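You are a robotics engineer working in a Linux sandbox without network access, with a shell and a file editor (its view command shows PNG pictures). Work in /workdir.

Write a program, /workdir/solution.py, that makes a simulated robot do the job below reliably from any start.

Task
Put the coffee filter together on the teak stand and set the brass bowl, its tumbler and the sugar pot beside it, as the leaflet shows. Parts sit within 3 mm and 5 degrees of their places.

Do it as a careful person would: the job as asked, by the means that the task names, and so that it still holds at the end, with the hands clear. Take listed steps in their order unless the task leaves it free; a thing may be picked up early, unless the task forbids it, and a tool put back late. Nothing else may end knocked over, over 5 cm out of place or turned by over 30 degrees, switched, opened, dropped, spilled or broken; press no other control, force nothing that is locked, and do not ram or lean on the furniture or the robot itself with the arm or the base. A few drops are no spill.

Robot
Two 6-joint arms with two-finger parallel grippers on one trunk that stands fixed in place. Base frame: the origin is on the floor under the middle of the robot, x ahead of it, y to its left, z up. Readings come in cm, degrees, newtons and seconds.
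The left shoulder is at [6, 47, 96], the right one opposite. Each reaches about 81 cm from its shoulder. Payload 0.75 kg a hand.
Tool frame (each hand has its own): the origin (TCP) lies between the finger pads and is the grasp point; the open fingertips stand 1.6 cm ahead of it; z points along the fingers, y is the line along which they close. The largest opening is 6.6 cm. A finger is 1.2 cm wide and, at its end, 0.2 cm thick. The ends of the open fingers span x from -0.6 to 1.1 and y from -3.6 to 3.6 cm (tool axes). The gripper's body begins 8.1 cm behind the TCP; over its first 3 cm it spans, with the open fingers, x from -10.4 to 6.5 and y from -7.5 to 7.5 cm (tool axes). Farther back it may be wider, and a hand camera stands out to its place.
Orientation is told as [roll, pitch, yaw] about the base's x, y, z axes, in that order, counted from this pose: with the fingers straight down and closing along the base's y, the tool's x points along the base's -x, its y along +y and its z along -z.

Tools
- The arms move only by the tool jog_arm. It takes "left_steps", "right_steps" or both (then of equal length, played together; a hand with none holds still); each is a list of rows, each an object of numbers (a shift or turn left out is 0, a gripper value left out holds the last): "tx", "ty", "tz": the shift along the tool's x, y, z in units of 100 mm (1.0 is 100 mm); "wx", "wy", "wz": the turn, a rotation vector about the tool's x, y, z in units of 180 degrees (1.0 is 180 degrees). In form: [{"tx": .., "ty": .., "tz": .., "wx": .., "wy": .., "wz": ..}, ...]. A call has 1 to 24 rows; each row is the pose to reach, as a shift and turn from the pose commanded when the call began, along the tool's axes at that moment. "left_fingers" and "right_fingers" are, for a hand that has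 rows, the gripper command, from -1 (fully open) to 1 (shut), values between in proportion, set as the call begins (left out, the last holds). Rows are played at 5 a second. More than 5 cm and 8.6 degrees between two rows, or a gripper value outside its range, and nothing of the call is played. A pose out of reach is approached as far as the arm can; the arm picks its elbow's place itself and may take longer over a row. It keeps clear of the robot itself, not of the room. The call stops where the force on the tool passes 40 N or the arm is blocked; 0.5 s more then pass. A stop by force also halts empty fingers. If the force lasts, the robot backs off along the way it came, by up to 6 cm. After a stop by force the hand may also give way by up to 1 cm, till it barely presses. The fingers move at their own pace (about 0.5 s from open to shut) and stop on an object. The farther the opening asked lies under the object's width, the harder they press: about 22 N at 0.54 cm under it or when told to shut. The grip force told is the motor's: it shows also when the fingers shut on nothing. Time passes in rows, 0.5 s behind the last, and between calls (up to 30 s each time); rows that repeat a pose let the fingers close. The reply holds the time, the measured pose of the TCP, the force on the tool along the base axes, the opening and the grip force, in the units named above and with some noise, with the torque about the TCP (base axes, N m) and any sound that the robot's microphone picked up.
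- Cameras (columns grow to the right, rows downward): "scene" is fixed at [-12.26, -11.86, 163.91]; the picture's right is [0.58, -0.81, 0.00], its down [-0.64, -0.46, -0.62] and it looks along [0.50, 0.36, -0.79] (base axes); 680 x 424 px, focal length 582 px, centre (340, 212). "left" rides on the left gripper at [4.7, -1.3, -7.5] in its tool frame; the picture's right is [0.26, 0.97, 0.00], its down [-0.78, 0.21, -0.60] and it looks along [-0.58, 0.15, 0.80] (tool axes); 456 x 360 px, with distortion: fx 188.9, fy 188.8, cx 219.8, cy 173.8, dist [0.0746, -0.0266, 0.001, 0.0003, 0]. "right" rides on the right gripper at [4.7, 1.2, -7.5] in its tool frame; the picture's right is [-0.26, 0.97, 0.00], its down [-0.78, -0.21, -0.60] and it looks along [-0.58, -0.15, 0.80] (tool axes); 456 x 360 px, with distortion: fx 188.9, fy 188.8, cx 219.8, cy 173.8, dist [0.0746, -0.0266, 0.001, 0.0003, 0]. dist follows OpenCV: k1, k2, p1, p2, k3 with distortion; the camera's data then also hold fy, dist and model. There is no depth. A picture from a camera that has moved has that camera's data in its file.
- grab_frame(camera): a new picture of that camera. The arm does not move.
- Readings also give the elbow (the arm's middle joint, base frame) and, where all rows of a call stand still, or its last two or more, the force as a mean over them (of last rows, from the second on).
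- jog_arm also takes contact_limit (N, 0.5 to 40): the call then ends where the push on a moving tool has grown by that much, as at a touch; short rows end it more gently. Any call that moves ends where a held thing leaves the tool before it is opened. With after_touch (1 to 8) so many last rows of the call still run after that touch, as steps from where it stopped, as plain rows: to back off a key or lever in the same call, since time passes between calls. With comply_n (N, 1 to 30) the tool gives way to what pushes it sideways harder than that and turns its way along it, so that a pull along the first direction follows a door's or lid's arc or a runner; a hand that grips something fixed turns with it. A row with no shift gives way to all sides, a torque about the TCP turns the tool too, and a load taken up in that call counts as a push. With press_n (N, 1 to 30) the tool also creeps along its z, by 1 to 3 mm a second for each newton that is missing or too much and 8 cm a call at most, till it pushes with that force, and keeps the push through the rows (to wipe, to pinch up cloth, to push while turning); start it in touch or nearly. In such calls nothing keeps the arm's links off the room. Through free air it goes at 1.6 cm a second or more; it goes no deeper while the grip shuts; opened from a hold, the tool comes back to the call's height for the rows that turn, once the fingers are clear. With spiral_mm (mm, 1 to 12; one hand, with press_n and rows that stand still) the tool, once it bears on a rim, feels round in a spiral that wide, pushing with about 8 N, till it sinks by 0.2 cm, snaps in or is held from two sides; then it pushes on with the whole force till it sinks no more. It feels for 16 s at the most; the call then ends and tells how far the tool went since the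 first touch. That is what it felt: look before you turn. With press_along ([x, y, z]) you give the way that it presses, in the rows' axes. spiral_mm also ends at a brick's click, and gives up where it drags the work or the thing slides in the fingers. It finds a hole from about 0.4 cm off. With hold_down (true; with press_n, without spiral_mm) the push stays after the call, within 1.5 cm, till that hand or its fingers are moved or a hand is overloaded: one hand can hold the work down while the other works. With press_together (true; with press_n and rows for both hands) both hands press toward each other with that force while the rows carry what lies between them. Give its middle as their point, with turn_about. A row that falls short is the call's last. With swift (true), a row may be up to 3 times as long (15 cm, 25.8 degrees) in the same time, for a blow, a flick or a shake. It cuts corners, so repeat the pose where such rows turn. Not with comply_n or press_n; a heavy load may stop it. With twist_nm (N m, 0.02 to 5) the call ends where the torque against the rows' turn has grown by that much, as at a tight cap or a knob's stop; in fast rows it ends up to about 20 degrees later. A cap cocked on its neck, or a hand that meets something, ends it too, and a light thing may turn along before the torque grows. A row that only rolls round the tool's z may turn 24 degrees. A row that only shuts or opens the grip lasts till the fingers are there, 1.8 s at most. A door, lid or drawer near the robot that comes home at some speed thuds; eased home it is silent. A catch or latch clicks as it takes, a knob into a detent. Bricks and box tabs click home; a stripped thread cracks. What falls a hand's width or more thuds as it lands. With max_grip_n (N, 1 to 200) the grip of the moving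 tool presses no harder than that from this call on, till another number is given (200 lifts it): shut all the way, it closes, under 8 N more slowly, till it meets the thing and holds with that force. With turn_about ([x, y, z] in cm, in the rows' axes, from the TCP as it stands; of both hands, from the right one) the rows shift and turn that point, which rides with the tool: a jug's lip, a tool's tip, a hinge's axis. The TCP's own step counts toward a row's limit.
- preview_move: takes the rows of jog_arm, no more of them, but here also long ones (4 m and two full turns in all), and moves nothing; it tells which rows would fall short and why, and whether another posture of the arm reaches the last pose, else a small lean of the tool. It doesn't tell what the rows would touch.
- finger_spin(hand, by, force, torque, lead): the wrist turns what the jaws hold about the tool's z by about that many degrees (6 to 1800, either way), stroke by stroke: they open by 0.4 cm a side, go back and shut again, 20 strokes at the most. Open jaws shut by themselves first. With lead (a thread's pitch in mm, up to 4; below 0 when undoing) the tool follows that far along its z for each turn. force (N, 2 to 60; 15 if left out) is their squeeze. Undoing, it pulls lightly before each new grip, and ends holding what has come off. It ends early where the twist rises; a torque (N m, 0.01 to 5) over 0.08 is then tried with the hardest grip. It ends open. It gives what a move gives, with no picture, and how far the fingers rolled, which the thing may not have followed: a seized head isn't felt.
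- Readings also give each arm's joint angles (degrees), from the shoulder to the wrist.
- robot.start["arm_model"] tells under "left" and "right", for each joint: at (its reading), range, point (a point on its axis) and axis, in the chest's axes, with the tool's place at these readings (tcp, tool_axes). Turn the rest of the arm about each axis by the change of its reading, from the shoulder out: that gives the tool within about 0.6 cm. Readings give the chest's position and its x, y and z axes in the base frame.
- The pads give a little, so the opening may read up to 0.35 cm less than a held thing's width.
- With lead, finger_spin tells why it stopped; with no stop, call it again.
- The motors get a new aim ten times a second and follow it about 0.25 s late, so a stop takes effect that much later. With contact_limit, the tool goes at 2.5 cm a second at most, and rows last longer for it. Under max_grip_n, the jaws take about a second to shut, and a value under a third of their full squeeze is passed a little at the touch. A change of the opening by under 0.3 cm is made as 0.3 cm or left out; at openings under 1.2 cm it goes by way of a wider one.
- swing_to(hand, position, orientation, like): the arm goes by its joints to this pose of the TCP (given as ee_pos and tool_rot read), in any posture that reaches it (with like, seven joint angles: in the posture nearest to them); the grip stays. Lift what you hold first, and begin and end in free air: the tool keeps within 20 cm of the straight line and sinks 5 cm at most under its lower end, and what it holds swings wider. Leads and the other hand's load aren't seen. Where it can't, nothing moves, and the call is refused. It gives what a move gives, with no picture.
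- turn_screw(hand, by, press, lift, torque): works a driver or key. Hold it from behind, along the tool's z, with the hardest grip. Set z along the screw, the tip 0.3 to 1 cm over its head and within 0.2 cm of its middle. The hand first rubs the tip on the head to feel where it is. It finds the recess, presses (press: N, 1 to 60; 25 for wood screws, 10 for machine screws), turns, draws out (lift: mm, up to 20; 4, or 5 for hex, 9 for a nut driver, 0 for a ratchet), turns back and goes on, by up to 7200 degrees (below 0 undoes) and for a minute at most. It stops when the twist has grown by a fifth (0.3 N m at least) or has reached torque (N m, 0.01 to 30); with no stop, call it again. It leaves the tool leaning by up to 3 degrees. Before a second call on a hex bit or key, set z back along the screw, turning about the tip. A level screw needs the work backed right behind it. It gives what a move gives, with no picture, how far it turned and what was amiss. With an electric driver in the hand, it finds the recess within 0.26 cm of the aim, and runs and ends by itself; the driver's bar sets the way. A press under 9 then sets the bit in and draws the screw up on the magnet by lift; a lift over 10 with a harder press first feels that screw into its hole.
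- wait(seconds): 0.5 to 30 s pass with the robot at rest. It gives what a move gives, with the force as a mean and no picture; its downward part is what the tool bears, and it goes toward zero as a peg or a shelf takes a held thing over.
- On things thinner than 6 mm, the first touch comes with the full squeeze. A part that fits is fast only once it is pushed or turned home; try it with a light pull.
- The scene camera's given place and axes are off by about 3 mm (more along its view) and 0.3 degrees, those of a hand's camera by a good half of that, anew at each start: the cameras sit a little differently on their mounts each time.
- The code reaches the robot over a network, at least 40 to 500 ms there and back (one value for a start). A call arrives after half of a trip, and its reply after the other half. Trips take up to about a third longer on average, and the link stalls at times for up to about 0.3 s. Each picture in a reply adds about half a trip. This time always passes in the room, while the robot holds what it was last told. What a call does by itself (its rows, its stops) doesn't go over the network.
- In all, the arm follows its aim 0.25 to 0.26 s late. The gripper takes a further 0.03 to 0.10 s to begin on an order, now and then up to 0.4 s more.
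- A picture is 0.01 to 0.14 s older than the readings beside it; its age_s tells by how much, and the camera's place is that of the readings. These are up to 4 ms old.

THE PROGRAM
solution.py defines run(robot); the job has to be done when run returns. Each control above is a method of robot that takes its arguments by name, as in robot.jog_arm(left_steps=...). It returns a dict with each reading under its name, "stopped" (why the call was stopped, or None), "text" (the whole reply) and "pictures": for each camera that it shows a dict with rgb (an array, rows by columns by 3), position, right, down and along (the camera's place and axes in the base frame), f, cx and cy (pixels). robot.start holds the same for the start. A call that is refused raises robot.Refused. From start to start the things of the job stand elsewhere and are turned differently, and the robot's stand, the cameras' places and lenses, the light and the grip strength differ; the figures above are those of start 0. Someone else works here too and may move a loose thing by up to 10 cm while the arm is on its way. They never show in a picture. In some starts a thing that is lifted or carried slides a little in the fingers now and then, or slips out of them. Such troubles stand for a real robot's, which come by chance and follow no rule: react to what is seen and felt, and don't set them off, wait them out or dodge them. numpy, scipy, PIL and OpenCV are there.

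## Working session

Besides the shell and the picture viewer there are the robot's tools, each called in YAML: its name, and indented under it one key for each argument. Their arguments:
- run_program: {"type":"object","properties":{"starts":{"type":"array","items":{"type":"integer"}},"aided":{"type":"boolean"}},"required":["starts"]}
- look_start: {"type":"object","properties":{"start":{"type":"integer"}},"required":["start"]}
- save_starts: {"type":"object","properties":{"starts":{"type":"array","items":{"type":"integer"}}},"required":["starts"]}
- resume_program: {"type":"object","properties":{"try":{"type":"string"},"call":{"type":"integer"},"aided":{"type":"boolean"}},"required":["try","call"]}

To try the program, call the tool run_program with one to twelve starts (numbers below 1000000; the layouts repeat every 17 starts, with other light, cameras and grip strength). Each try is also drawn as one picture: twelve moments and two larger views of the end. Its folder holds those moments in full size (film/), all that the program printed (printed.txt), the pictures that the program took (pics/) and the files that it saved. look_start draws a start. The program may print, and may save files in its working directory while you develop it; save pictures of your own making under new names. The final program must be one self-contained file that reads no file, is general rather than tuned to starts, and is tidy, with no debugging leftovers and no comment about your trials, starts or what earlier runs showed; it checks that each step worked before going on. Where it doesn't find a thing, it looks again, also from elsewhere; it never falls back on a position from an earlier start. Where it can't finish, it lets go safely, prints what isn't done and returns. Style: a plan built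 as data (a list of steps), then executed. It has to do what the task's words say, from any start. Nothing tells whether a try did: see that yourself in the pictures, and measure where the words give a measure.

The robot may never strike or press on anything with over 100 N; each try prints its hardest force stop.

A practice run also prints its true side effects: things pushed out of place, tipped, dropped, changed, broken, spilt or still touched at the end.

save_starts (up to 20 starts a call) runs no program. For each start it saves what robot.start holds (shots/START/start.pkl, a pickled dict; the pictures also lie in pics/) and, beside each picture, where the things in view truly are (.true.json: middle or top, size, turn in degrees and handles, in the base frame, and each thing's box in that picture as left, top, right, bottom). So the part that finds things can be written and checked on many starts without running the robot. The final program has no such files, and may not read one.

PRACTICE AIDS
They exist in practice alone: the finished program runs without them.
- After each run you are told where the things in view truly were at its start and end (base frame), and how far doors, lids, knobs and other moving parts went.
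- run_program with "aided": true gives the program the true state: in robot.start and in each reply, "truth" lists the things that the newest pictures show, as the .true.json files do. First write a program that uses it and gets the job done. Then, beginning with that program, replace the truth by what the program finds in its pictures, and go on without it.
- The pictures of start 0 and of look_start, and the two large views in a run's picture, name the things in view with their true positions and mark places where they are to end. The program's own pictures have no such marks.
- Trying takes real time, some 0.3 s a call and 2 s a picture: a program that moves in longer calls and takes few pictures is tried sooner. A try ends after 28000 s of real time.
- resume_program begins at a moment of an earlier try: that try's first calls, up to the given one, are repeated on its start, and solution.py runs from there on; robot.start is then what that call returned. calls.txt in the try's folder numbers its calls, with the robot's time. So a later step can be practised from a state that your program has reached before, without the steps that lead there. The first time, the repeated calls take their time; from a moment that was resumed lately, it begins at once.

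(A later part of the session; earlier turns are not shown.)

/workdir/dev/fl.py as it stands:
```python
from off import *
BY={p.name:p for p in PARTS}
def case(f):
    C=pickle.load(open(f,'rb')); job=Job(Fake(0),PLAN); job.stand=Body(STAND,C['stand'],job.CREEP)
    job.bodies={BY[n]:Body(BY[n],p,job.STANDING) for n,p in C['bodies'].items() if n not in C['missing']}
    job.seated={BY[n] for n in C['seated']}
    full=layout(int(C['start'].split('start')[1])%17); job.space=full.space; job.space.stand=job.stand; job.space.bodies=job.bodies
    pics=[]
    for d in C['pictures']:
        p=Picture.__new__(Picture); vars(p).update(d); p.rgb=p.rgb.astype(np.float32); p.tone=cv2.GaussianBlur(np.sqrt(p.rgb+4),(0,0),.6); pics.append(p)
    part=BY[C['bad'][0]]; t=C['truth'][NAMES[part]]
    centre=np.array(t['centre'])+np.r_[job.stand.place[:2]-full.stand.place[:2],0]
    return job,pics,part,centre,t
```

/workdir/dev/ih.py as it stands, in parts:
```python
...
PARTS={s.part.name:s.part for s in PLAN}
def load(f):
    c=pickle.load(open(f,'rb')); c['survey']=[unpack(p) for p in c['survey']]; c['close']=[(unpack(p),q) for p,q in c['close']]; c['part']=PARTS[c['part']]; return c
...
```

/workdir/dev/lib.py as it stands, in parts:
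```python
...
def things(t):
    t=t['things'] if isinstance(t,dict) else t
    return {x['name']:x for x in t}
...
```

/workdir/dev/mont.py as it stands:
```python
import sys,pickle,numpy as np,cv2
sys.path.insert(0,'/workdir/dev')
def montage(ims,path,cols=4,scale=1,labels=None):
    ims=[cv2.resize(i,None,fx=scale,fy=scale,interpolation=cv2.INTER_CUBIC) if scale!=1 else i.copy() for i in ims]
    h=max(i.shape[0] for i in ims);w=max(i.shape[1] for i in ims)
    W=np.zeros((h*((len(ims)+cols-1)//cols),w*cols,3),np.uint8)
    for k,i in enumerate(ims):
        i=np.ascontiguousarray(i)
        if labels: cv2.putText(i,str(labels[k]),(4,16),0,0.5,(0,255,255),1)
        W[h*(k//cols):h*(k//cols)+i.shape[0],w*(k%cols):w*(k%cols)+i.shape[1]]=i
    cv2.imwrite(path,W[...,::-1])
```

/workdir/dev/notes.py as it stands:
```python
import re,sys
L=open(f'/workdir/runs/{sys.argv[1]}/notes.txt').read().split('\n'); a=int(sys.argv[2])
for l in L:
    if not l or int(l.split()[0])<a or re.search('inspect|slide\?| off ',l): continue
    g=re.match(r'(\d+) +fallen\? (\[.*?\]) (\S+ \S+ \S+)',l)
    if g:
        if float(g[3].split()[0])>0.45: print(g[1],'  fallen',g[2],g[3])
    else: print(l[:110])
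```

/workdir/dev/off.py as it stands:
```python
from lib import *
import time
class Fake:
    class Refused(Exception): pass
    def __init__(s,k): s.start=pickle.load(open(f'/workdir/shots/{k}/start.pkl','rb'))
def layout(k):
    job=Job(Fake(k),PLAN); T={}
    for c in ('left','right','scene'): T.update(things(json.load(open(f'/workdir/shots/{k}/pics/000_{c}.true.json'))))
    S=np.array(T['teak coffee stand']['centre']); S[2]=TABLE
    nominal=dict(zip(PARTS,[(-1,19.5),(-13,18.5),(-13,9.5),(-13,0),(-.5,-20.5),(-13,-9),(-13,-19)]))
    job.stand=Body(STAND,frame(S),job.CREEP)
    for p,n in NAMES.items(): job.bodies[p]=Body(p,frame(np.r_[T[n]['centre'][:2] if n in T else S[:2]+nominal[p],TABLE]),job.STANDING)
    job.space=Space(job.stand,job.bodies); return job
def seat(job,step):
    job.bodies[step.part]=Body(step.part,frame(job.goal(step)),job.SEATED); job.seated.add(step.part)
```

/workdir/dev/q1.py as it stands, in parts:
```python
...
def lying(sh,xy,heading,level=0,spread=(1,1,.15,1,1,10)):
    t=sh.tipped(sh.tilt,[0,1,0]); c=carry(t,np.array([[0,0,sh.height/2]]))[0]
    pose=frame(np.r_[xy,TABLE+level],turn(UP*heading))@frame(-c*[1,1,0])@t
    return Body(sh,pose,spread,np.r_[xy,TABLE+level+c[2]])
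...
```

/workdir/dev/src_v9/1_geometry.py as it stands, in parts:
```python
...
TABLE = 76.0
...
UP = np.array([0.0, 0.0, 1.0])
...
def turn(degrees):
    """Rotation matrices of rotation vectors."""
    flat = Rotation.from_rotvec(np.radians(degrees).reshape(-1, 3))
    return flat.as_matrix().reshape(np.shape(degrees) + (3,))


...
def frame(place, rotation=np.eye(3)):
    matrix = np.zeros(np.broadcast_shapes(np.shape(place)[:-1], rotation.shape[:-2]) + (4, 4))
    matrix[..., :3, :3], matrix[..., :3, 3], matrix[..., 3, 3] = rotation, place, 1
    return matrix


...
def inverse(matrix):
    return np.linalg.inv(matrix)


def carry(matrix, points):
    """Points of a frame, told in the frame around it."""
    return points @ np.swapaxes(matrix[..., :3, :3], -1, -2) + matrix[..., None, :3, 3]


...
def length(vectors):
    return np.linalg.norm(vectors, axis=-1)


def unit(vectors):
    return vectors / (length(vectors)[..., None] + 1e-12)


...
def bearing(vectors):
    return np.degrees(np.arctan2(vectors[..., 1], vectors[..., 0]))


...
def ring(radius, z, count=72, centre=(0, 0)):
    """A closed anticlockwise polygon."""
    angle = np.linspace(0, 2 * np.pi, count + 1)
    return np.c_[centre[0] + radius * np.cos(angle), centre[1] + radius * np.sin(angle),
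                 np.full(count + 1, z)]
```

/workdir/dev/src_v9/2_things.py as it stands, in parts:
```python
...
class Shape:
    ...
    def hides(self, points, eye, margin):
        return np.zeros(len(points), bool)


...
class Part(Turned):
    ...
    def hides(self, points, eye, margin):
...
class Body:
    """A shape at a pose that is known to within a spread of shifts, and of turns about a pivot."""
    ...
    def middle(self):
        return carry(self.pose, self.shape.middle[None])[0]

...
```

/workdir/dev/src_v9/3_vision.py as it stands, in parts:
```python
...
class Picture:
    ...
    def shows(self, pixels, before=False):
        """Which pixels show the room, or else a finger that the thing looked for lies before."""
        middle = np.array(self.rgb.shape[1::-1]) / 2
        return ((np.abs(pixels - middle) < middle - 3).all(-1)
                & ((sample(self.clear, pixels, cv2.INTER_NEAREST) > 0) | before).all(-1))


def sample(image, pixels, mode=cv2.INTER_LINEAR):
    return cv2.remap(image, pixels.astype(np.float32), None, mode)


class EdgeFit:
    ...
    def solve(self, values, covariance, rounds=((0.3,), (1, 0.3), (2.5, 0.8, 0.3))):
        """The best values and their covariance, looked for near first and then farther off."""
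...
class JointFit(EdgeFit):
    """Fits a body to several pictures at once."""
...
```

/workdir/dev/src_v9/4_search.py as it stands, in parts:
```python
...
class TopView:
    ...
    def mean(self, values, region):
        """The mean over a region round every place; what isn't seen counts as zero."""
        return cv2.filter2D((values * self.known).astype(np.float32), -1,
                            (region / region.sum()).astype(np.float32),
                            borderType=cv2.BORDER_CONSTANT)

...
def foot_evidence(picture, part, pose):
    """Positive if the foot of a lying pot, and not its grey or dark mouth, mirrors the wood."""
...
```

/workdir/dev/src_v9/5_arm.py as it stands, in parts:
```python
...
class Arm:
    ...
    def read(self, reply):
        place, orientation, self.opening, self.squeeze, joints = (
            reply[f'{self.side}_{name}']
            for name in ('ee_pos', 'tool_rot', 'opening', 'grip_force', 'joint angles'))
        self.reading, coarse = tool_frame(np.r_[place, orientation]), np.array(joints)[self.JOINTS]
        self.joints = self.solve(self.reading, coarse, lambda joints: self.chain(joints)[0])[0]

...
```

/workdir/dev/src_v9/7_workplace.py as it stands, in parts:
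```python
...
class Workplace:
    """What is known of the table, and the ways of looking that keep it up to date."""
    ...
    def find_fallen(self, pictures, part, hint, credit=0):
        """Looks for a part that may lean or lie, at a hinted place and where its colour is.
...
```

View /workdir/pics/crop.png

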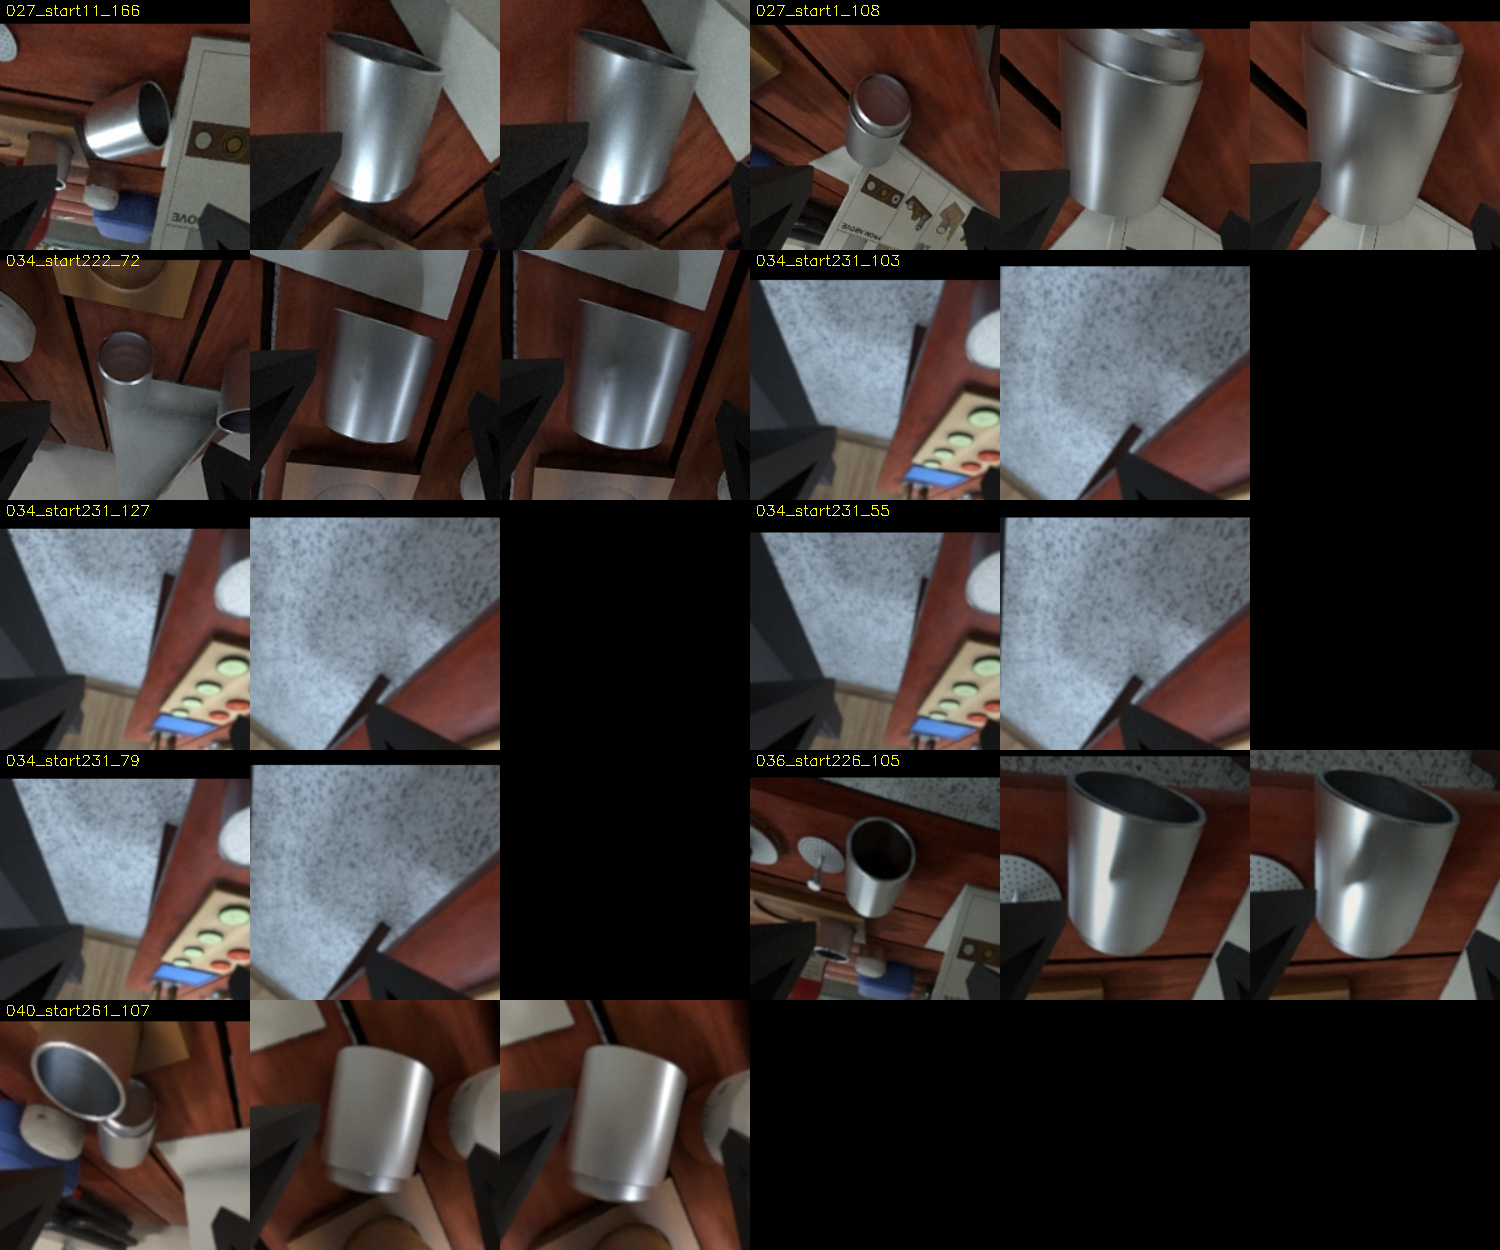

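```bash
cd /workdir && cat > dev/ii.py <<'E'
import sys; sys.argv=sys.argv[:1]
from ih import *
for f in sorted(glob.glob('/workdir/dev/ends/*.pkl')):
    if '231' in f: continue
    c=load(f); part=c['part']; others=[Body(PARTS[n],q,[0]*6) for n,q in c['bodies'].items() if n!=part.name]
    flip=frame(part.height*UP,turn(np.array([180,0,0])))
    pose=c['close'][0][1]
    truth=c['chosen']@flip if '261' in f else c['chosen']
    if pose[:3,2]@truth[:3,2]<0: pose=pose@flip
    out=[]
    for pics in ([c['close'][0][0]],[c['close'][1][0]],[c['close'][2][0]],[c['close'][0][0],c['close'][1][0]],c['survey']):
        m=[]
        for q in (pose,pose@flip):
            b=Body(part.toppled,q,Workplace.LYING,carry(q,part.middle[None])[0]); fit=JointFit(pics,b,others); fit.solve(np.zeros(6),np.diag(b.spread)**2); m.append(fit.match)
        out.append(f'{m[0]:.2f}/{m[1]:.2f}')
    print(f[18:],part.name,out,np.array([foot_evidence(p,part,pose) for p in [x[0] for x in c['close']]+c['survey']]))
E
export OMP_NUM_THREADS=1 OPENBLAS_NUM_THREADS=1; python dev/ii.py
```

```text
027_start11_166.pkl upper pot ['0.53/0.48', '0.61/0.41', '0.60/0.40', '0.54/0.45', '0.61/0.49'] [0.27 0.   0.   0.02 0.   0.   0.   0.   0.   0.   0.   0.   0.  ]
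027_start1_108.pkl upper pot ['0.63/0.64', '0.49/0.52', '0.50/0.52', '0.53/0.57', '0.59/0.53'] [ 0.13  0.    0.    0.    0.09  0.    0.    0.    0.    0.   -0.03  0.12 -0.02]
034_start222_72.pkl lower pot ['0.54/0.53', '0.68/0.66', '0.64/0.64', '0.54/0.55', '0.58/0.58'] [0.07 0.   0.   0.02 0.   0.   0.05 0.   0.   0.   0.   0.   0.  ]
036_start226_105.pkl upper pot ['0.62/0.60', '0.58/0.46', '0.61/0.50', '0.55/0.48', '0.57/0.45'] [ 0.6   0.    0.    0.    0.   -0.    0.    0.    0.    0.    0.    0.03  0.  ]
040_start261_107.pkl upper pot ['0.60/0.62', '0.52/0.47', '0.53/0.45', '0.49/0.47', '0.60/0.57'] [-0.02  0.    0.   -0.11  0.   -0.   -0.01  0.    0.    0.    0.    0.    0.03]
```

```bash
cd /workdir && cat > dev/ij.py <<'E'
import sys; sys.argv=sys.argv[:1]
from ih import *
def detail(picture, part, pose, others):
    def colour(points):
        points=carry(pose,points)
        pixels=picture.pixels(carry(inverse(picture.pose),points))[None]
        shown=picture.shows(pixels)[0]
        for o in others:
            b=inverse(o.pose); shown&=~o.shape.hides(carry(b,points),(b@picture.pose)[:3,3],0.3)
        if shown.sum()<3: return None,shown.mean()
        return np.median(sample(picture.rgb,pixels)[0][shown],0)+8,shown.mean()
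    view, wall = inverse(picture.pose) @ pose, ring(part.radius, part.height / 2, 24)
    w,ws = colour(wall[np.argsort(wall @ pose[2, :3])[-5:]])
    dark = (part.colour == 'dark') * 0.6 * (np.median(picture.rgb[..., 0]) + 8)
    for z, outward in ((0, -1), (part.height, 1)):
        facing = outward * unit(inverse(view)[:3, 3] - z * UP)[2]
        if facing > 0.2:
            e,es=colour(ring(part.radius / 2, z, 8))
            if e is None or w is None: print('     hidden',z,ws,es); continue
            print('    ','foot ' if z==0 else 'mouth',f'facing {facing:.2f} shown {ws:.1f} {es:.1f}',e.round(),w.round(),f'warm {np.log(e[0]/e[2]*w[2]/w[0])-.2*facing:.2f} bright {1-dark/e[0]:.2f} own warm {np.log(e[0]/e[2]):.2f}')
for f in sorted(glob.glob('/workdir/dev/ends/*.pkl')):
    if '231' in f: continue
    c=load(f); part=c['part']; others=[Body(PARTS[n],q,[0]*6) for n,q in c['bodies'].items() if n!=part.name]
    flip=frame(part.height*UP,turn(np.array([180,0,0])))
    pose=c['close'][0][1]
    truth=c['chosen']@flip if '261' in f else c['chosen']
    if pose[:3,2]@truth[:3,2]<0: pose=pose@flip
    print(f[18:],part.name)
    for k,p in enumerate([x[0] for x in c['close']]+c['survey']): detail(p,part,pose,others)
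E
export OMP_NUM_THREADS=1 OPENBLAS_NUM_THREADS=1; python dev/ij.py
```

```text
027_start11_166.pkl upper pot
     mouth facing 0.46 shown 1.0 1.0 [29. 28. 30.] [140. 153. 163.] warm 0.01 bright -1.01 own warm -0.05
     hidden 0 0.0 1.0
     foot  facing 0.23 shown 1.0 1.0 [62. 56. 55.] [109. 107. 101.] warm 0.00 bright 0.22 own warm 0.12
     hidden 0 0.0 0.0
     foot  facing 0.49 shown 1.0 1.0 [77. 68. 69.] [115. 117. 113.] warm 0.00 bright 0.28 own warm 0.12
     foot  facing 0.33 shown 0.6 0.4 [65. 55. 55.] [111. 111. 105.] warm 0.05 bright 0.23 own warm 0.17
027_start1_108.pkl upper pot
     foot  facing 0.76 shown 1.0 1.0 [74. 54. 52.] [102. 106. 104.] warm 0.23 bright 0.27 own warm 0.36
     hidden 0 0.0 0.0
     foot  facing 0.71 shown 1.0 1.0 [66. 51. 51.] [89. 96. 94.] warm 0.17 bright 0.32 own warm 0.25
     foot  facing 0.34 shown 1.0 0.9 [72. 61. 64.] [119. 120. 113.] warm 0.00 bright 0.33 own warm 0.12
     hidden 0 0.0 0.0
     foot  facing 0.52 shown 1.0 1.0 [72. 68. 72.] [101. 105. 101.] warm -0.10 bright 0.36 own warm -0.00
     foot  facing 0.76 shown 1.0 1.0 [66. 50. 48.] [89. 97. 95.] warm 0.22 bright 0.33 own warm 0.31
     foot  facing 0.28 shown 1.0 1.0 [102. 105. 110.] [123. 122. 114.] warm -0.21 bright 0.54 own warm -0.08
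034_start222_72.pkl lower pot
     foot  facing 0.76 shown 1.0 1.0 [61. 48. 47.] [105. 105. 107.] warm 0.13 bright 1.00 own warm 0.26
     hidden 0 0.4 1.0
     hidden 0 0.0 0.5555555555555556
     foot  facing 0.44 shown 1.0 1.0 [65. 52. 52.] [87. 91. 93.] warm 0.20 bright 1.00 own warm 0.22
     hidden 0 0.0 0.0
     hidden 0 0.0 0.0
     hidden 0 0.0 0.1111111111111111
036_start226_105.pkl upper pot
     mouth facing 0.73 shown 1.0 1.0 [19. 14. 13.] [ 97. 102.  97.] warm 0.29 bright -1.13 own warm 0.44
     foot  facing 0.21 shown 1.0 1.0 [84. 81. 86.] [109. 111. 106.] warm -0.10 bright 0.48 own warm -0.03
     hidden 0 0.0 0.0
     mouth facing 0.27 shown 1.0 1.0 [33. 37. 41.] [107. 115. 114.] warm -0.20 bright -0.48 own warm -0.21
040_start261_107.pkl upper pot
     foot  facing 0.77 shown 1.0 0.4 [54. 42. 36.] [138. 133. 124.] warm 0.16 bright -0.12 own warm 0.42
     hidden 0 0.0 0.2222222222222222
     hidden 0 0.0 0.0
     foot  facing 0.21 shown 1.0 1.0 [44. 33. 33.] [118. 118. 112.] warm 0.19 bright -0.16 own warm 0.28
     foot  facing 0.59 shown 1.0 0.7 [58. 45. 40.] [134. 130. 122.] warm 0.17 bright 0.00 own warm 0.38
     foot  facing 0.22 shown 1.0 0.9 [56. 50. 47.] [124. 120. 115.] warm 0.05 bright 0.26 own warm 0.18
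     hidden 0 0.0 0.0
     hidden 0 0.0 0.0
     hidden 0 0.0 0.0
     foot  facing 0.37 shown 1.0 1.0 [62. 50. 44.] [143. 139. 131.] warm 0.18 bright 0.20 own warm 0.34
```

```bash
cd /workdir && cat > dev/ik.py <<'E'
from fl import *
import lib
out=[]
for f in sorted(glob.glob('/workdir/dev/fallen/*.pkl')):
    job,pics,part,centre,t=case(f)
    if not part.toppled or part.toppled.tilt!=90 or not 80<t['tilt']<100: continue
    job.tell_ends_apart=lambda *a:None; job.bodies.pop(part,None)
    job.find_fallen(pics,part,centre*[1,1,0]+[0,0,TABLE])
    b=job.bodies.get(part)
    if b is None or length(b.middle-centre)>1.5: print(f,'no'); continue
    print(f[20:-4],part.name,t, round(bearing(b.pose[:3,2])),flush=True)
    out.append((f,b.pose))
pickle.dump(out,open('/workdir/dev/lying.pkl','wb'))
E
export OMP_NUM_THREADS=1 OPENBLAS_NUM_THREADS=1; time python dev/ik.py
```

```text
015_start11_216 sugar pot {'name': 'sugar pot', 'centre': [45.8, -12.1, 78.6], 'size': [5.2, 5.2, 4.2], 'yaw': -91.0, 'tilt': 90, 'foot_top_z': [75.9, 81.3]} 178
015_start11_241 sugar pot {'name': 'sugar pot', 'centre': [45.8, -12.1, 78.6], 'size': [5.2, 5.2, 4.2], 'yaw': -91.0, 'tilt': 90, 'foot_top_z': [75.9, 81.3]} 178
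015_start11_266 sugar pot {'name': 'sugar pot', 'centre': [45.8, -12.1, 78.6], 'size': [5.2, 5.2, 4.2], 'yaw': -91.0, 'tilt': 90, 'foot_top_z': [75.9, 81.3]} -2
015_start11_291 sugar pot {'name': 'sugar pot', 'centre': [45.8, -12.1, 78.6], 'size': [5.2, 5.2, 4.2], 'yaw': -91.0, 'tilt': 90, 'foot_top_z': [75.9, 81.3]} 178
015_start11_316 sugar pot {'name': 'sugar pot', 'centre': [45.8, -12.1, 78.6], 'size': [5.2, 5.2, 4.2], 'yaw': -91.0, 'tilt': 90, 'foot_top_z': [75.9, 81.3]} 178
016_start111_106 upper pot {'name': 'upper coffee pot', 'centre': [35.5, 32.3, 78.9], 'size': [5.8, 5.8, 7.2], 'yaw': 89.0, 'tilt': 90, 'foot_top_z': [75.4, 82.5]} -1
016_start111_137 upper pot {'name': 'upper coffee pot', 'centre': [35.5, 32.3, 78.9], 'size': [5.8, 5.8, 7.2], 'yaw': 89.0, 'tilt': 90, 'foot_top_z': [75.4, 82.5]} -2
016_start111_168 upper pot {'name': 'upper coffee pot', 'centre': [35.5, 32.3, 78.9], 'size': [5.8, 5.8, 7.2], 'yaw': 89.0, 'tilt': 90, 'foot_top_z': [75.4, 82.5]} -2
016_start111_199 upper pot {'name': 'upper coffee pot', 'centre': [35.5, 32.3, 78.9], 'size': [5.8, 5.8, 7.2], 'yaw': 89.0, 'tilt': 90, 'foot_top_z': [75.4, 82.5]} -2
016_start111_230 upper pot {'name': 'upper coffee pot', 'centre': [35.5, 32.3, 78.9], 'size': [5.8, 5.8, 7.2], 'yaw': 89.0, 'tilt': 90, 'foot_top_z': [75.4, 82.5]} -2
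020_start11_112 lower pot {'name': 'empty lower pot', 'centre': [57.5, 24.8, 79.0], 'size': [5.8, 5.8, 6.0], 'yaw': -118.0, 'tilt': 87, 'foot_top_z': [76.0, 82.1]} -110
020_start11_50 lower pot {'name': 'empty lower pot', 'centre': [57.5, 24.8, 79.0], 'size': [5.8, 5.8, 6.0], 'yaw': -118.0, 'tilt': 87, 'foot_top_z': [76.0, 82.1]} -109
020_start11_81 lower pot {'name': 'empty lower pot', 'centre': [57.5, 24.8, 79.0], 'size': [5.8, 5.8, 6.0], 'yaw': -118.0, 'tilt': 87, 'foot_top_z': [76.0, 82.1]} 70
020_start1_117 lower pot {'name': 'empty lower pot', 'centre': [49.2, 44.6, 79.2], 'size': [5.8, 5.8, 6.0], 'yaw': 2.0, 'tilt': 89, 'foot_top_z': [75.7, 82.6]} 95
020_start1_51 lower pot {'name': 'empty lower pot', 'centre': [49.2, 44.6, 79.2], 'size': [5.8, 5.8, 6.0], 'yaw': 2.0, 'tilt': 89, 'foot_top_z': [75.7, 82.6]} -85
020_start1_84 lower pot {'name': 'empty lower pot', 'centre': [49.2, 44.6, 79.2], 'size': [5.8, 5.8, 6.0], 'yaw': 2.0, 'tilt': 89, 'foot_top_z': [75.7, 82.6]} 95
020_start2_49 lower pot {'name': 'empty lower pot', 'centre': [48.3, 39.3, 78.9], 'size': [5.8, 5.8, 6.0], 'yaw': -180.0, 'tilt': 90, 'foot_top_z': [74.8, 83.0]} 91
020_start6_49 lower pot {'name': 'empty lower pot', 'centre': [38.0, 24.8, 78.9], 'size': [5.8, 5.8, 6.0], 'yaw': -124.0, 'tilt': 90, 'foot_top_z': [74.9, 82.9]} 147
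020_start8_80 upper pot {'name': 'upper coffee pot', 'centre': [27.8, 26.1, 78.9], 'size': [5.8, 5.8, 7.2], 'yaw': -51.0, 'tilt': 91, 'foot_top_z': [74.8, 82.9]} -139
020_start9_111 lower pot {'name': 'empty lower pot', 'centre': [37.3, 30.8, 78.9], 'size': [5.8, 5.8, 6.0], 'yaw': -63.0, 'tilt': 90, 'foot_top_z': [75.0, 82.8]} -154
020_start9_81 lower pot {'name': 'empty lower pot', 'centre': [37.3, 30.8, 78.9], 'size': [5.8, 5.8, 6.0], 'yaw': -63.0, 'tilt': 90, 'foot_top_z': [75.0, 82.8]} -155
real	2m9.797s
user	2m9.201s
sys	0m0.532s
```

```bash
cd /workdir && cat > dev/il.py <<'E'
from fl import *
def detail(picture, part, pose, others):
    def colour(points):
        points=carry(pose,points)
        pixels=picture.pixels(carry(inverse(picture.pose),points))[None]
        shown=picture.shows(pixels)[0]
        for o in others:
            b=inverse(o.pose); shown&=~o.shape.hides(carry(b,points),(b@picture.pose)[:3,3],0.3)
        if shown.mean()<.5: return None
        return np.median(sample(picture.rgb,pixels)[0][shown],0)+8
    view, wall = inverse(picture.pose) @ pose, ring(part.radius, part.height / 2, 24)
    w = colour(wall[np.argsort(wall @ pose[2, :3])[-5:]])
    med=np.median(picture.rgb[..., 0]) + 8
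    for z, outward in ((0, -1), (part.height, 1)):
        facing = outward * unit(inverse(view)[:3, 3] - z * UP)[2]
        if facing > 0.2:
            e=colour(ring(part.radius / 2, z, 8))
            if e is None or w is None: continue
            print('    ',round(bearing(outward*pose[:3,2])),f'facing {facing:.2f}',f'warm {np.log(e[0]/e[2]*w[2]/w[0])-.2*facing:.2f} /med {e[0]/med:.2f} /wall {e[0]/w[0]:.2f} both {e[0]/np.sqrt(w[0]*med):.2f}')
for f,pose in pickle.load(open('/workdir/dev/lying.pkl','rb')):
    job,pics,part,centre,t=case(f); job.bodies.pop(part,None)
    if f[-7:-4] in('241','266','291','168','199','230'): continue
    print(f[20:-4],part.name)
    for p in pics: detail(p,part,pose,list(job.bodies.values()))
E
export OMP_NUM_THREADS=1 OPENBLAS_NUM_THREADS=1; time python dev/il.py
```

```text
015_start11_216 sugar pot
     178 facing 0.23 warm 0.01 /med 1.14 /wall 0.87 both 0.99
     178 facing 0.36 warm 0.11 /med 1.13 /wall 0.93 both 1.03
     178 facing 0.34 warm 0.11 /med 1.03 /wall 0.78 both 0.90
015_start11_316 sugar pot
     178 facing 0.22 warm 0.11 /med 1.14 /wall 0.72 both 0.91
     178 facing 0.35 warm 0.18 /med 1.12 /wall 0.56 both 0.79
     178 facing 0.32 warm 0.07 /med 1.07 /wall 0.49 both 0.72
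016_start111_106 upper pot
     179 facing 0.26 warm 0.11 /med 0.71 /wall 0.51 both 0.60
016_start111_137 upper pot
     178 facing 0.26 warm 0.01 /med 0.76 /wall 0.57 both 0.66
020_start11_112 lower pot
     -110 facing 0.25 warm 0.23 /med 0.95 /wall 0.68 both 0.81
     -110 facing 0.53 warm 0.19 /med 1.00 /wall 0.73 both 0.86
020_start11_50 lower pot
     -109 facing 0.26 warm 0.22 /med 0.98 /wall 0.72 both 0.84
     -109 facing 0.53 warm 0.09 /med 0.99 /wall 0.72 both 0.85
020_start11_81 lower pot
     -110 facing 0.26 warm 0.14 /med 1.06 /wall 0.78 both 0.91
     -110 facing 0.54 warm 0.24 /med 0.94 /wall 0.71 both 0.82
020_start1_117 lower pot
     -85 facing 0.55 warm 0.15 /med 0.82 /wall 0.60 both 0.70
     -85 facing 0.56 warm 0.25 /med 1.08 /wall 0.76 both 0.90
     -85 facing 0.24 warm 0.03 /med 1.08 /wall 0.80 both 0.93
020_start1_51 lower pot
     -85 facing 0.56 warm 0.20 /med 1.11 /wall 0.77 both 0.92
     -85 facing 0.24 warm 0.09 /med 1.07 /wall 0.80 both 0.93
020_start1_84 lower pot
     -85 facing 0.56 warm 0.25 /med 1.06 /wall 0.75 both 0.89
     -85 facing 0.23 warm 0.02 /med 1.21 /wall 0.89 both 1.04
020_start2_49 lower pot
     -89 facing 0.50 warm 0.18 /med 1.07 /wall 0.80 both 0.92
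020_start6_49 lower pot
020_start8_80 upper pot
020_start9_111 lower pot
     -154 facing 0.56 warm -0.31 /med 0.54 /wall 0.37 both 0.45
     -154 facing 0.28 warm -0.28 /med 0.73 /wall 0.52 both 0.61
     -154 facing 0.43 warm -0.31 /med 0.65 /wall 0.53 both 0.59
020_start9_81 lower pot
     -155 facing 0.55 warm -0.37 /med 0.57 /wall 0.40 both 0.48
     -155 facing 0.27 warm -0.30 /med 0.75 /wall 0.52 both 0.63
     -155 facing 0.42 warm -0.34 /med 0.58 /wall 0.49 both 0.53
real	0m0.948s
user	0m0.834s
sys	0m0.104s
```

```bash
cd /workdir && python dev/notes.py 040_start261 130 | cut -c1-200 | head -70
```

```text
133 aside [ 36.88  20.82  81.45  -1.47 -41.29  37.65] 14.95
172 survey 10 ['upper pot']
172 grasp upper pot 1.02 left 4.6 [ 35.92  20.    81.22  -0.   -20.    40.  ]
174 sight upper pot 0.41290653 [34.82 20.06 75.13] 1.93 1.67
174 SETBACK the upper pot is not where it was
212 survey 10 ['upper pot']
212   fallen [45.67 15.   77.8 ] 0.61 t1 h-132
212 grasp upper pot 0.56 left 4.6 [ 44.37  11.13  80.54   1.22 -15.48 -20.26]
214 sight upper pot 0.67831814 [44.17 11.09 75.85] 0.89 0.21
216 sight upper pot 0.6869645 [44.24 11.11 75.79] 1.09 0.09
224 load upper 0.65/142 teak  0.58/84 [44.2  11.26 77.68] 0.49 [1.65 0.03 4.38] 5.6
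231 load upper 0.64/142 teak  0.58/67 lower 0.11/79 [44.16 11.19 86.05] 0.28 [1.65 0.05 4.38] 5.6
233 load upper 0.65/142 teak  0.58/86 lower 0.13/41 [44.1  11.11 83.38] 0.35 [1.66 0.04 4.38] 5.6
241 load upper 0.66/142 teak  0.58/85 lower 0.08/29 [44.03 11.23 81.79] 0.1 [1.66 0.03 4.38] 5.6
241 seat [0. 0. 0.]
244 load upper 0.66/142 teak  0.58/83 lower 0.11/46 [44.15 11.28 83.28] 0.18 [1.66 0.03 4.38] 5.6
249 load upper 0.68/142 teak  0.60/84 lower 0.13/29 [44.11 11.29 81.79] 0.29 [1.65 0.03 4.38] 5.6
249 seat [ 0.06 -0.01  0.  ]
252 sight upper pot 0.14526193 [44.11 11.29 81.79] 0.0 0.0
252 SETBACK the upper pot is not where it was
288 survey 10 ['upper pot']
288 grasp upper pot 0.56 left 4.6 [ 44.34  11.43  86.46   0.   -15.    30.  ]
290 sight upper pot 0.137433 [44.11 11.29 81.79] 0.0 0.0
290 SETBACK the upper pot is not where it was
328 survey 10 ['upper pot']
328 grasp upper pot 0.56 left 4.6 [ 44.34  11.43  86.46   0.   -15.    30.  ]
330 sight upper pot 0.12987188 [44.11 11.29 81.79] 0.0 0.0
330 SETBACK the upper pot is not where it was
368 survey 10 ['upper pot']
368 grasp upper pot 0.55 left 4.6 [ 44.34  11.43  86.46   0.   -15.    30.  ]
370 sight upper pot 0.08986205 [44.11 11.29 81.79] 0.0 0.0
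370 SETBACK the upper pot is not where it was
408 survey 10 ['upper pot']
408   fallen [47.67  9.   77.8 ] 0.62 t1 h-156
408 grasp upper pot 0.56 left 4.6 [ 44.46  11.11  80.57   0.8  -15.79 -20.46]
410 sight upper pot 0.6911438 [44.3  11.05 75.8 ] 1.41 0.21
413 sight upper pot 0.7003641 [44.33 11.06 75.77] 1.42 0.05
420 load upper 0.65/142 teak  0.55/78 [44.08 11.36 77.41] 0.83 [1.7  0.03 4.48] 5.7
431 load upper 0.61/142 teak  0.55/63 lower 0.07/76 [44.31 11.2  86.01] 0.26 [1.69 0.05 4.49] 5.7
433 load upper 0.64/142 teak  0.58/82 lower 0.11/45 [44.19 11.2  83.49] 0.04 [1.71 0.03 4.48] 5.7
437 load upper 0.66/142 teak  0.59/85 lower 0.10/29 [44.21 11.25 81.88] 0.16 [1.7  0.04 4.48] 5.7
437 seat [0. 0. 0.]
440 sight upper pot 0.14606294 [44.21 11.25 81.88] 0.0 0.0
440 SETBACK the upper pot is not where it was/workdir/dev/notes.py:4: SyntaxWarning: invalid escape sequence '\?'
  if not l or int(l.split()[0])<a or re.search('inspect|slide\?| off ',l): continue
```

```bash
cd /workdir && ls runs/039_start262 && cat runs/039_start262/printed.txt | head -20; cat start0/pics/000_scene.true.json 2>/dev/null | head -c 2500; ls start0/pics shots | head -20; cat dev/se.py
```

```text
calls.txt
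film
film.png
pics
printed.txt
solution.py
Setback: the brass bowl is not where it was
Setback: the brass bowl does not go into its seat
All parts are in their places.
shots:
0
1
10
11
12
13
14
15
16
2
3
4
5
6
7
8
9

start0/pics:
"""seating trials: measured against true offsets"""
from lib import *
import re
Z={'lower pot':80.0,'upper pot':85.6,'plunger':87.0,'lid':89.6,'brass bowl':79.0,'brass tumbler':81.1,'sugar pot':79.1}
Y={'lower pot':9.6,'upper pot':9.6,'plunger':9.6,'lid':9.6,'brass bowl':0,'brass tumbler':0,'sugar pot':-9.6}
NM={p.name:n for p,n in NAMES.items()}
rows=[]
for pat in sys.argv[1:]:
  for d in sorted(glob.glob('/workdir/runs/'+pat)):
    try: D=load(d)
    except Exception: continue
    L=open(d+'/notes.txt').read().split('\n'); part=None
    for k,l in enumerate(L):
        g=re.match(r'(\d+) grasp (\D+?) [\d.-]+ ',l)
        if g: part=g[2]; n=0
        if re.match(r'\d+ seat ',l) and 'off' in L[k+1]:
            i=int(l.split()[0]); v=[float(x) for x in re.findall(r'-?\d+\.?\d*(?:e-?\d+)?',L[k+1].split('off')[1])]
            st={}
            for c in D['calls'][:i]:
                if c[2].get('truth'): st.update(things(c[2]['truth']))
            tr=None
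            if NM[part] in st and 'teak coffee stand' in st:
                tr=np.array(st[NM[part]]['centre'])-[*st['teak coffee stand']['centre'][:2],Z[part]]-[0,Y[part],0]
            rows.append((part,n,d[-12:],i,max(np.hypot(*v[:2]),np.hypot(*v[3:5])),v[2],v[6],tr)); n+=1
for part in Z:
    r=[x for x in rows if x[0]==part]; f=[x for x in r if x[1]==0]
    print(part,len(f),'first trials,',len(r)-len(f),'retries; z of first',np.percentile([x[5] for x in f],[0,10,50,90,100]).round(2))
    for x in r:
        if (x[4]>(0.16 if x[1]==0 else 0.25) or abs(x[5])>(0.67 if part=='plunger' else .28) or x[6]>3.5): print('    ',x[1:4],'xy %.2f z %.2f tilt %.1f'%x[4:7],'true',x[7])
```

```bash
cd /workdir && cat > dev/im.py <<'E'
from lib import *
for pat in sys.argv[1:]:
  for d in sorted(glob.glob('/workdir/runs/'+pat)):
    try: D=load(d)
    except Exception: continue
    last=None; out=[]
    L=open(d+'/notes.txt').read().split('\n') if os.path.exists(d+'/notes.txt') else []
    for i,c in enumerate(D['calls']):
        t=things(c[2].get('truth') or []).get('teak coffee stand')
        if t:
            v=(*t['centre'][:2],t.get('yaw'))
            if v!=last:
                g=[l for l in L if ' grasp ' in l and int(l.split()[0])<=i]
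                out.append(f"{i}{'('+' '.join(g[-1].split()[2:4])+')' if g else ''} {v}"); last=v
    if out: print(d[-12:],' | '.join(out))
E
sed -i '1a import os' dev/im.py; export OMP_NUM_THREADS=1; python dev/im.py '03[0-9]_*' '04*' | cut -c1-260
```

```text
030_start211 0 (45.5, 2.3, -90.0)
030_start224 0 (50.5, 17.3, -90.0)
030_start225 0 (45.5, 2.3, -90.0)
030_start228 0 (45.5, 2.3, -90.0) | 46(lower pot) (45.3, 2.4, -89.0) | 274(sugar pot) (45.3, 2.3, -89.0)
031_start224 0 (50.5, 17.3, -90.0) | 222(brass bowl) (50.6, 17.3, -90.0) | 286(sugar pot) (50.5, 17.3, -90.0)
031_start227 0 (45.5, 2.3, -90.0)
031_start228 0 (45.5, 2.3, -90.0)
031_start230 0 (45.5, 12.3, -90.0) | 306(sugar pot) (45.4, 12.3, -90.0) | 308(sugar pot) (45.5, 12.3, -90.0) | 317(sugar pot) (45.4, 12.2, -90.0)
033_start236 0 (45.5, 2.3, -90.0) | 59(lower pot) (45.4, 2.4, -90.0) | 212(brass bowl) (45.4, 2.3, -90.0) | 219(brass bowl) (45.4, 2.4, -90.0) | 221(brass bowl) (45.5, 2.4, -90.0) | 228(brass bowl) (45.6, 2.4, -89.0) | 229(brass bowl) (45.6, 2.5, -89.0) | 252(
033_start241 0 (50.5, 17.3, -90.0)
034_start222 0 (50.5, 17.3, -90.0)
034_start229 0 (45.5, 12.3, -90.0)
034_start231 0 (50.5, 17.3, -90.0) | 178(lower pot) (50.6, 17.3, -90.0)
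034_start241 0 (50.5, 17.3, -90.0)
035_start226 1 (50.5, 17.3, -90.0)
035_start229 0 (45.5, 12.3, -90.0) | 504(sugar pot) (45.4, 12.3, -90.0) | 529(sugar pot) (45.3, 12.3, -90.0) | 545(sugar pot) (45.3, 12.3, -91.0)
035_start231 0 (50.5, 17.3, -90.0)
035_start232 0 (55.5, 2.3, -90.0)
036_start226 1 (50.5, 17.3, -90.0)
036_start231 0 (50.5, 17.3, -90.0)
038_start249 0 (55.5, 2.3, -90.0)
038_start251 0 (50.5, 17.3, -90.0) | 49(lower pot) (50.4, 17.3, -90.0) | 335(sugar pot) (50.4, 17.4, -90.0)
038_start254 0 (55.5, 2.3, -90.0)
040_start261 0 (45.5, 2.3, -90.0) | 221(upper pot) (45.4, 2.2, -90.0) | 222(upper pot) (45.4, 2.3, -90.0) | 249(upper pot) (45.4, 2.3, -89.0) | 417(upper pot) (45.4, 2.2, -89.0)
040_start262 0 (45.5, 2.3, -90.0)
040_start268 0 (50.5, 17.3, -90.0)
040_start271 0 (55.5, 2.3, -90.0) | 58(lower pot) (55.4, 2.3, -90.0) | 205(brass bowl) (55.4, 2.2, -90.0) | 210(brass bowl) (55.5, 2.4, -90.0) | 211(brass bowl) (55.6, 2.4, -89.0) | 222(brass bowl) (55.7, 2.5, -89.0)
```

```bash
cd /workdir && cat dev/ev.py; export OMP_NUM_THREADS=1; python dev/ev.py 040_start271 50 62 | cut -c1-230;  python dev/ev.py 040_start271 198 226 | cut -c1-230
```

```text
"""python ev.py RUN [from to]: per call: arm pose, opening and true changes"""
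from lib import *
D=load(sys.argv[1]); lo,hi=(map(int,sys.argv[2:4]) if len(sys.argv)>2 else (0,0))
last={k:v for k,v in things(D['start']['truth']).items()}
short=lambda k:k.split()[-1] if 'pot' not in k else k.split()[-2 if 'empty' in k else 0]
for i,(n,kw,r) in enumerate(D['calls'],1):
    ch=[]
    for k,v in things(r.get('truth') or []).items():
        if 'round' in k: continue
        if k in last and (length(np.subtract(v['centre'],last[k]['centre']))>.15 or abs(v.get('tilt',0)-last[k].get('tilt',0))>2):
            if lo<=i<=hi or k not in NAMES.values(): ch.append(f"{short(k)}{v['centre']}t{v.get('tilt')}y{v.get('yaw',0):.0f}")
            last[k]=v
        last.setdefault(k,v)
    s=kw.get('hand') or kw.get('camera') or ('left' if 'left_steps' in kw else 'right')
    if lo<=i<=hi or ch:
        print(i,n[:4],s[0],*([r[s+'_ee_pos'],np.round(r[s+'_tool_rot']).astype(int),r[s+'_opening'],'F%.0f'%length(r[s+'_contact_force'])] if s+'_ee_pos' in r else []),*ch,(r.get('stopped') or '')[:60])
50 jog_ l [55.37, 12.19, 81.73] [ -5 -28  10] 5.62 F4 lower[55.5, 11.8, 80.0]t0y-122 
51 grab l 
52 jog_ l [55.43, 12.14, 82.85] [ -6 -28  10] 5.62 F17 lower[55.5, 11.7, 81.2]t1y-122 
53 jog_ l [54.91, 12.42, 82.5] [ -5 -27   9] 5.62 F15 lower[55.0, 12.1, 80.8]t1y-121 
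54 jog_ l [55.11, 12.3, 82.82] [ -5 -28   9] 5.62 F6 lower[55.2, 11.9, 81.1]t0y-122 
55 grab l 
56 jog_ l [55.04, 12.32, 82.65] [ -5 -28   9] 5.62 F19 
57 jog_ l [55.05, 12.34, 82.72] [ -5 -28   9] 5.62 F7 
58 jog_ l [55.11, 12.3, 82.8] [ -5 -28   9] 5.62 F7 
59 jog_ l [55.32, 12.25, 81.74] [ -6 -29  10] 5.62 F4 lower[55.4, 11.8, 80.1]t1y-122 
60 grab l 
61 jog_ l [55.23, 12.29, 81.65] [ -5 -28  10] 6.59 F5 
62 jog_ l [52.91, 12.09, 85.32] [ -5 -28  10] 6.59 F16 
223 jog_ r [56.03, -0.5, 80.26] [ 14 -28  -2] 0.57 F17 stand[55.7, 2.5, 76.9]t0y-89 
198 grab r 
199 jog_ r [55.59, -0.79, 82.36] [ 14 -28  -2] 0.57 F6 bowl[55.4, 2.1, 81.1]t0y-64 
200 grab r bowl[55.3, 2.0, 80.8]t0y-64 
201 grab r 
202 jog_ r [55.63, -0.68, 81.59] [ 14 -27  -2] 0.57 F23 bowl[55.4, 2.3, 80.3]t1y-65 
203 jog_ r [55.83, -0.55, 81.68] [ 14 -27  -2] 0.57 F21 bowl[55.6, 2.4, 80.4]t1y-65 
204 grab r 
205 jog_ r [55.58, -0.8, 80.74] [ 14 -27  -2] 0.57 F2 bowl[55.4, 2.1, 79.4]t1y-65 
206 jog_ r [55.62, -0.82, 81.11] [ 13 -27  -2] 0.57 F22 plunger[55.5, 11.7, 87.0]t0y-124 bowl[55.4, 2.1, 79.8]t1y-65 
207 jog_ r [55.68, -0.76, 81.24] [ 13 -27  -2] 0.57 F15 bowl[55.5, 2.2, 79.9]t1y-65 
208 jog_ r [55.65, -0.83, 81.21] [ 13 -27  -2] 0.57 F11 
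209 jog_ r [55.67, -0.68, 81.29] [ 14 -27  -1] 0.57 F10 bowl[55.4, 2.3, 80.0]t1y-64 
210 jog_ r [55.76, -0.74, 81.31] [ 13 -27  -2] 0.57 F17 
211 jog_ r [55.92, -0.47, 80.73] [ 14 -28  -2] 0.57 F5 upper[55.5, 12.0, 85.6]t0y-124 plunger[55.6, 11.9, 87.0]t0y-123 bowl[55.7, 2.4, 79.5]t1y-65 
212 grab r lower[55.5, 12.0, 80.0]t0y-121 
213 jog_ r [55.91, -0.58, 80.9] [ 14 -28  -2] 0.57 F7 
214 jog_ r [55.79, -0.6, 81.06] [ 14 -27  -2] 0.57 F12 bowl[55.6, 2.3, 79.8]t1y-65 
215 jog_ r [55.81, -0.74, 81.13] [ 13 -27  -1] 0.57 F8 
216 grab r 
217 jog_ r [55.76, -0.65, 81.29] [ 14 -27  -2] 0.57 F11 bowl[55.5, 2.3, 80.0]t1y-65 
218 jog_ r [55.77, -0.65, 81.28] [ 14 -27  -2] 0.57 F8 
219 jog_ r [55.79, -0.66, 81.28] [ 14 -27  -2] 0.57 F9 
220 jog_ r [55.8, -0.66, 81.28] [ 14 -27  -2] 0.57 F11 
221 jog_ r [55.81, -0.67, 81.28] [ 14 -27  -2] 0.57 F14 
222 jog_ r [55.88, -0.64, 81.38] [ 14 -27  -2] 0.57 F24 bowl[55.7, 2.3, 80.1]t1y-65 
223 jog_ r [56.03, -0.5, 80.26] [ 14 -28  -2] 0.57 F17 lid[55.6, 12.0, 89.6]t0y-173 bowl[55.8, 2.4, 79.0]t0y-64 stand[55.7, 2.5, 76.9]t0y-89 
224 grab r 
225 jog_ r [55.83, -0.51, 80.14] [ 14 -27  -2] 2.27 F2 
226 jog_ r [54.64, -1.67, 83.87] [ 14 -27  -2] 2.27 F23 
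```

```bash
cd /workdir && cat > dev/in.py <<'E'
from lib import *
D=load('040_start271')
for k,v in things(D['start']['truth']).items(): print(v)
st={}
for c in D['calls']: st.update(things(c[2].get('truth') or []))
print()
for k,v in st.items():
    if 'round' in k or 'stand' in k: print(v)
E
python dev/in.py | cut -c1-250; cat start0/pics/000_scene.json | head -c 1500
```

```text
{'name': 'empty lower pot', 'centre': [53.7, 22.5, 79.0], 'size': [5.8, 5.8, 6.0], 'yaw': -85.0, 'tilt': 0, 'foot_top_z': [76.0, 82.0]}
{'name': 'upper coffee pot', 'centre': [44.0, 20.8, 79.6], 'size': [5.8, 5.8, 7.2], 'yaw': -90.0, 'tilt': 0, 'foot_top_z': [76.0, 83.2]}
{'name': 'coffee plunger', 'centre': [45.4, 12.7, 78.0], 'size': [4.9, 4.9, 4.0], 'yaw': -86.0, 'tilt': 0, 'foot_top_z': [76.0, 79.9]}
{'name': 'filter lid', 'centre': [40.2, 3.2, 77.3], 'size': [6.4, 6.3, 2.7], 'yaw': -172.0, 'tilt': 0, 'foot_top_z': [76.0, 78.7]}
{'name': 'brass bowl', 'centre': [55.9, -17.8, 78.0], 'size': [8.8, 8.8, 4.0], 'yaw': -89.0, 'tilt': 0, 'foot_top_z': [76.0, 80.0]}
{'name': 'brass tumbler', 'centre': [42.1, -10.1, 79.7], 'size': [6.4, 6.4, 7.4], 'yaw': -103.0, 'tilt': 0, 'foot_top_z': [76.0, 83.4]}
{'name': 'sugar pot', 'centre': [42.2, -18.9, 78.1], 'size': [5.2, 5.2, 4.2], 'yaw': 73.0, 'tilt': 0, 'foot_top_z': [76.0, 80.2]}
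{'name': 'cucumber round', 'centre': [45.8, -36.8, 77.5], 'size': [4.1, 4.1, 0.7], 'yaw': 115.0, 'tilt': 0, 'foot_top_z': [77.2, 77.9]}
{'name': 'tomato ketchup bottle flip lid', 'centre': [67.5, 5.0, 96.0], 'handles': [[69.7, 4.7, 95.7]], 'moves': 'turns', 'axis': [-0.14, -0.99, 0.0], 'pivot': [65.5, 5.3, 95.7], 'now': -0.0, 'shut_open': [0.0, 150.0]}
{'name': 'teak coffee stand', 'centre': [55.5, 2.3, 76.9], 'size': [28.0, 10.0, 1.8], 'yaw': -90.0, 'tilt': 0, 'foot_top_z': [76.0, 77.8]}
{'name': 'leaflet', 'centre': [49.4, 48.5, 89.3], 'size': [42.0, 19.3, 26.5], 'yaw': -90.0, 'tilt': 0, 'foot_top_z': [76.0, 102.5]}
{'name': 'dial', 'centre': [66.0, 18.0, 80.8], 'moves': 'turns', 'axis': [0.0, 0.0, -1.0], 'pivot': [66.0, 18.0, 79.9], 'now': 0.0, 'shut_open': [0.0, 355.0]}
{'name': 'tomato ketchup bottle', 'centre': [67.5, 5.0, 85.8], 'size': [8.2, 5.2, 19.5], 'yaw': 82.0, 'tilt': 0, 'foot_top_z': [76.0, 95.5]}

{'name': 'cucumber round', 'centre': [45.8, -29.3, 77.5], 'size': [4.1, 4.1, 0.7], 'yaw': 52.0, 'tilt': 0, 'foot_top_z': [77.2, 77.9]}
{'name': 'teak coffee stand', 'centre': [55.7, 2.5, 76.9], 'size': [28.0, 10.0, 1.8], 'yaw': -89.0, 'tilt': 0, 'foot_top_z': [76.0, 77.8]}
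{'name': 'tomato round', 'centre': [53.2, -33.0, 77.6], 'size': [4.3, 4.5, 0.8], 'yaw': 134.0, 'tilt': 0, 'foot_top_z': [77.2, 78.0]}
{"position": [-12.26, -11.86, 163.91], "right": [0.5818, -0.8134, 0.0], "down": [-0.639, -0.457, -0.6187], "along": [0.5032, 0.3599, -0.7856], "f": 582.5, "cx": 340.0, "cy": 212.0, "age_s": 0.097}
```

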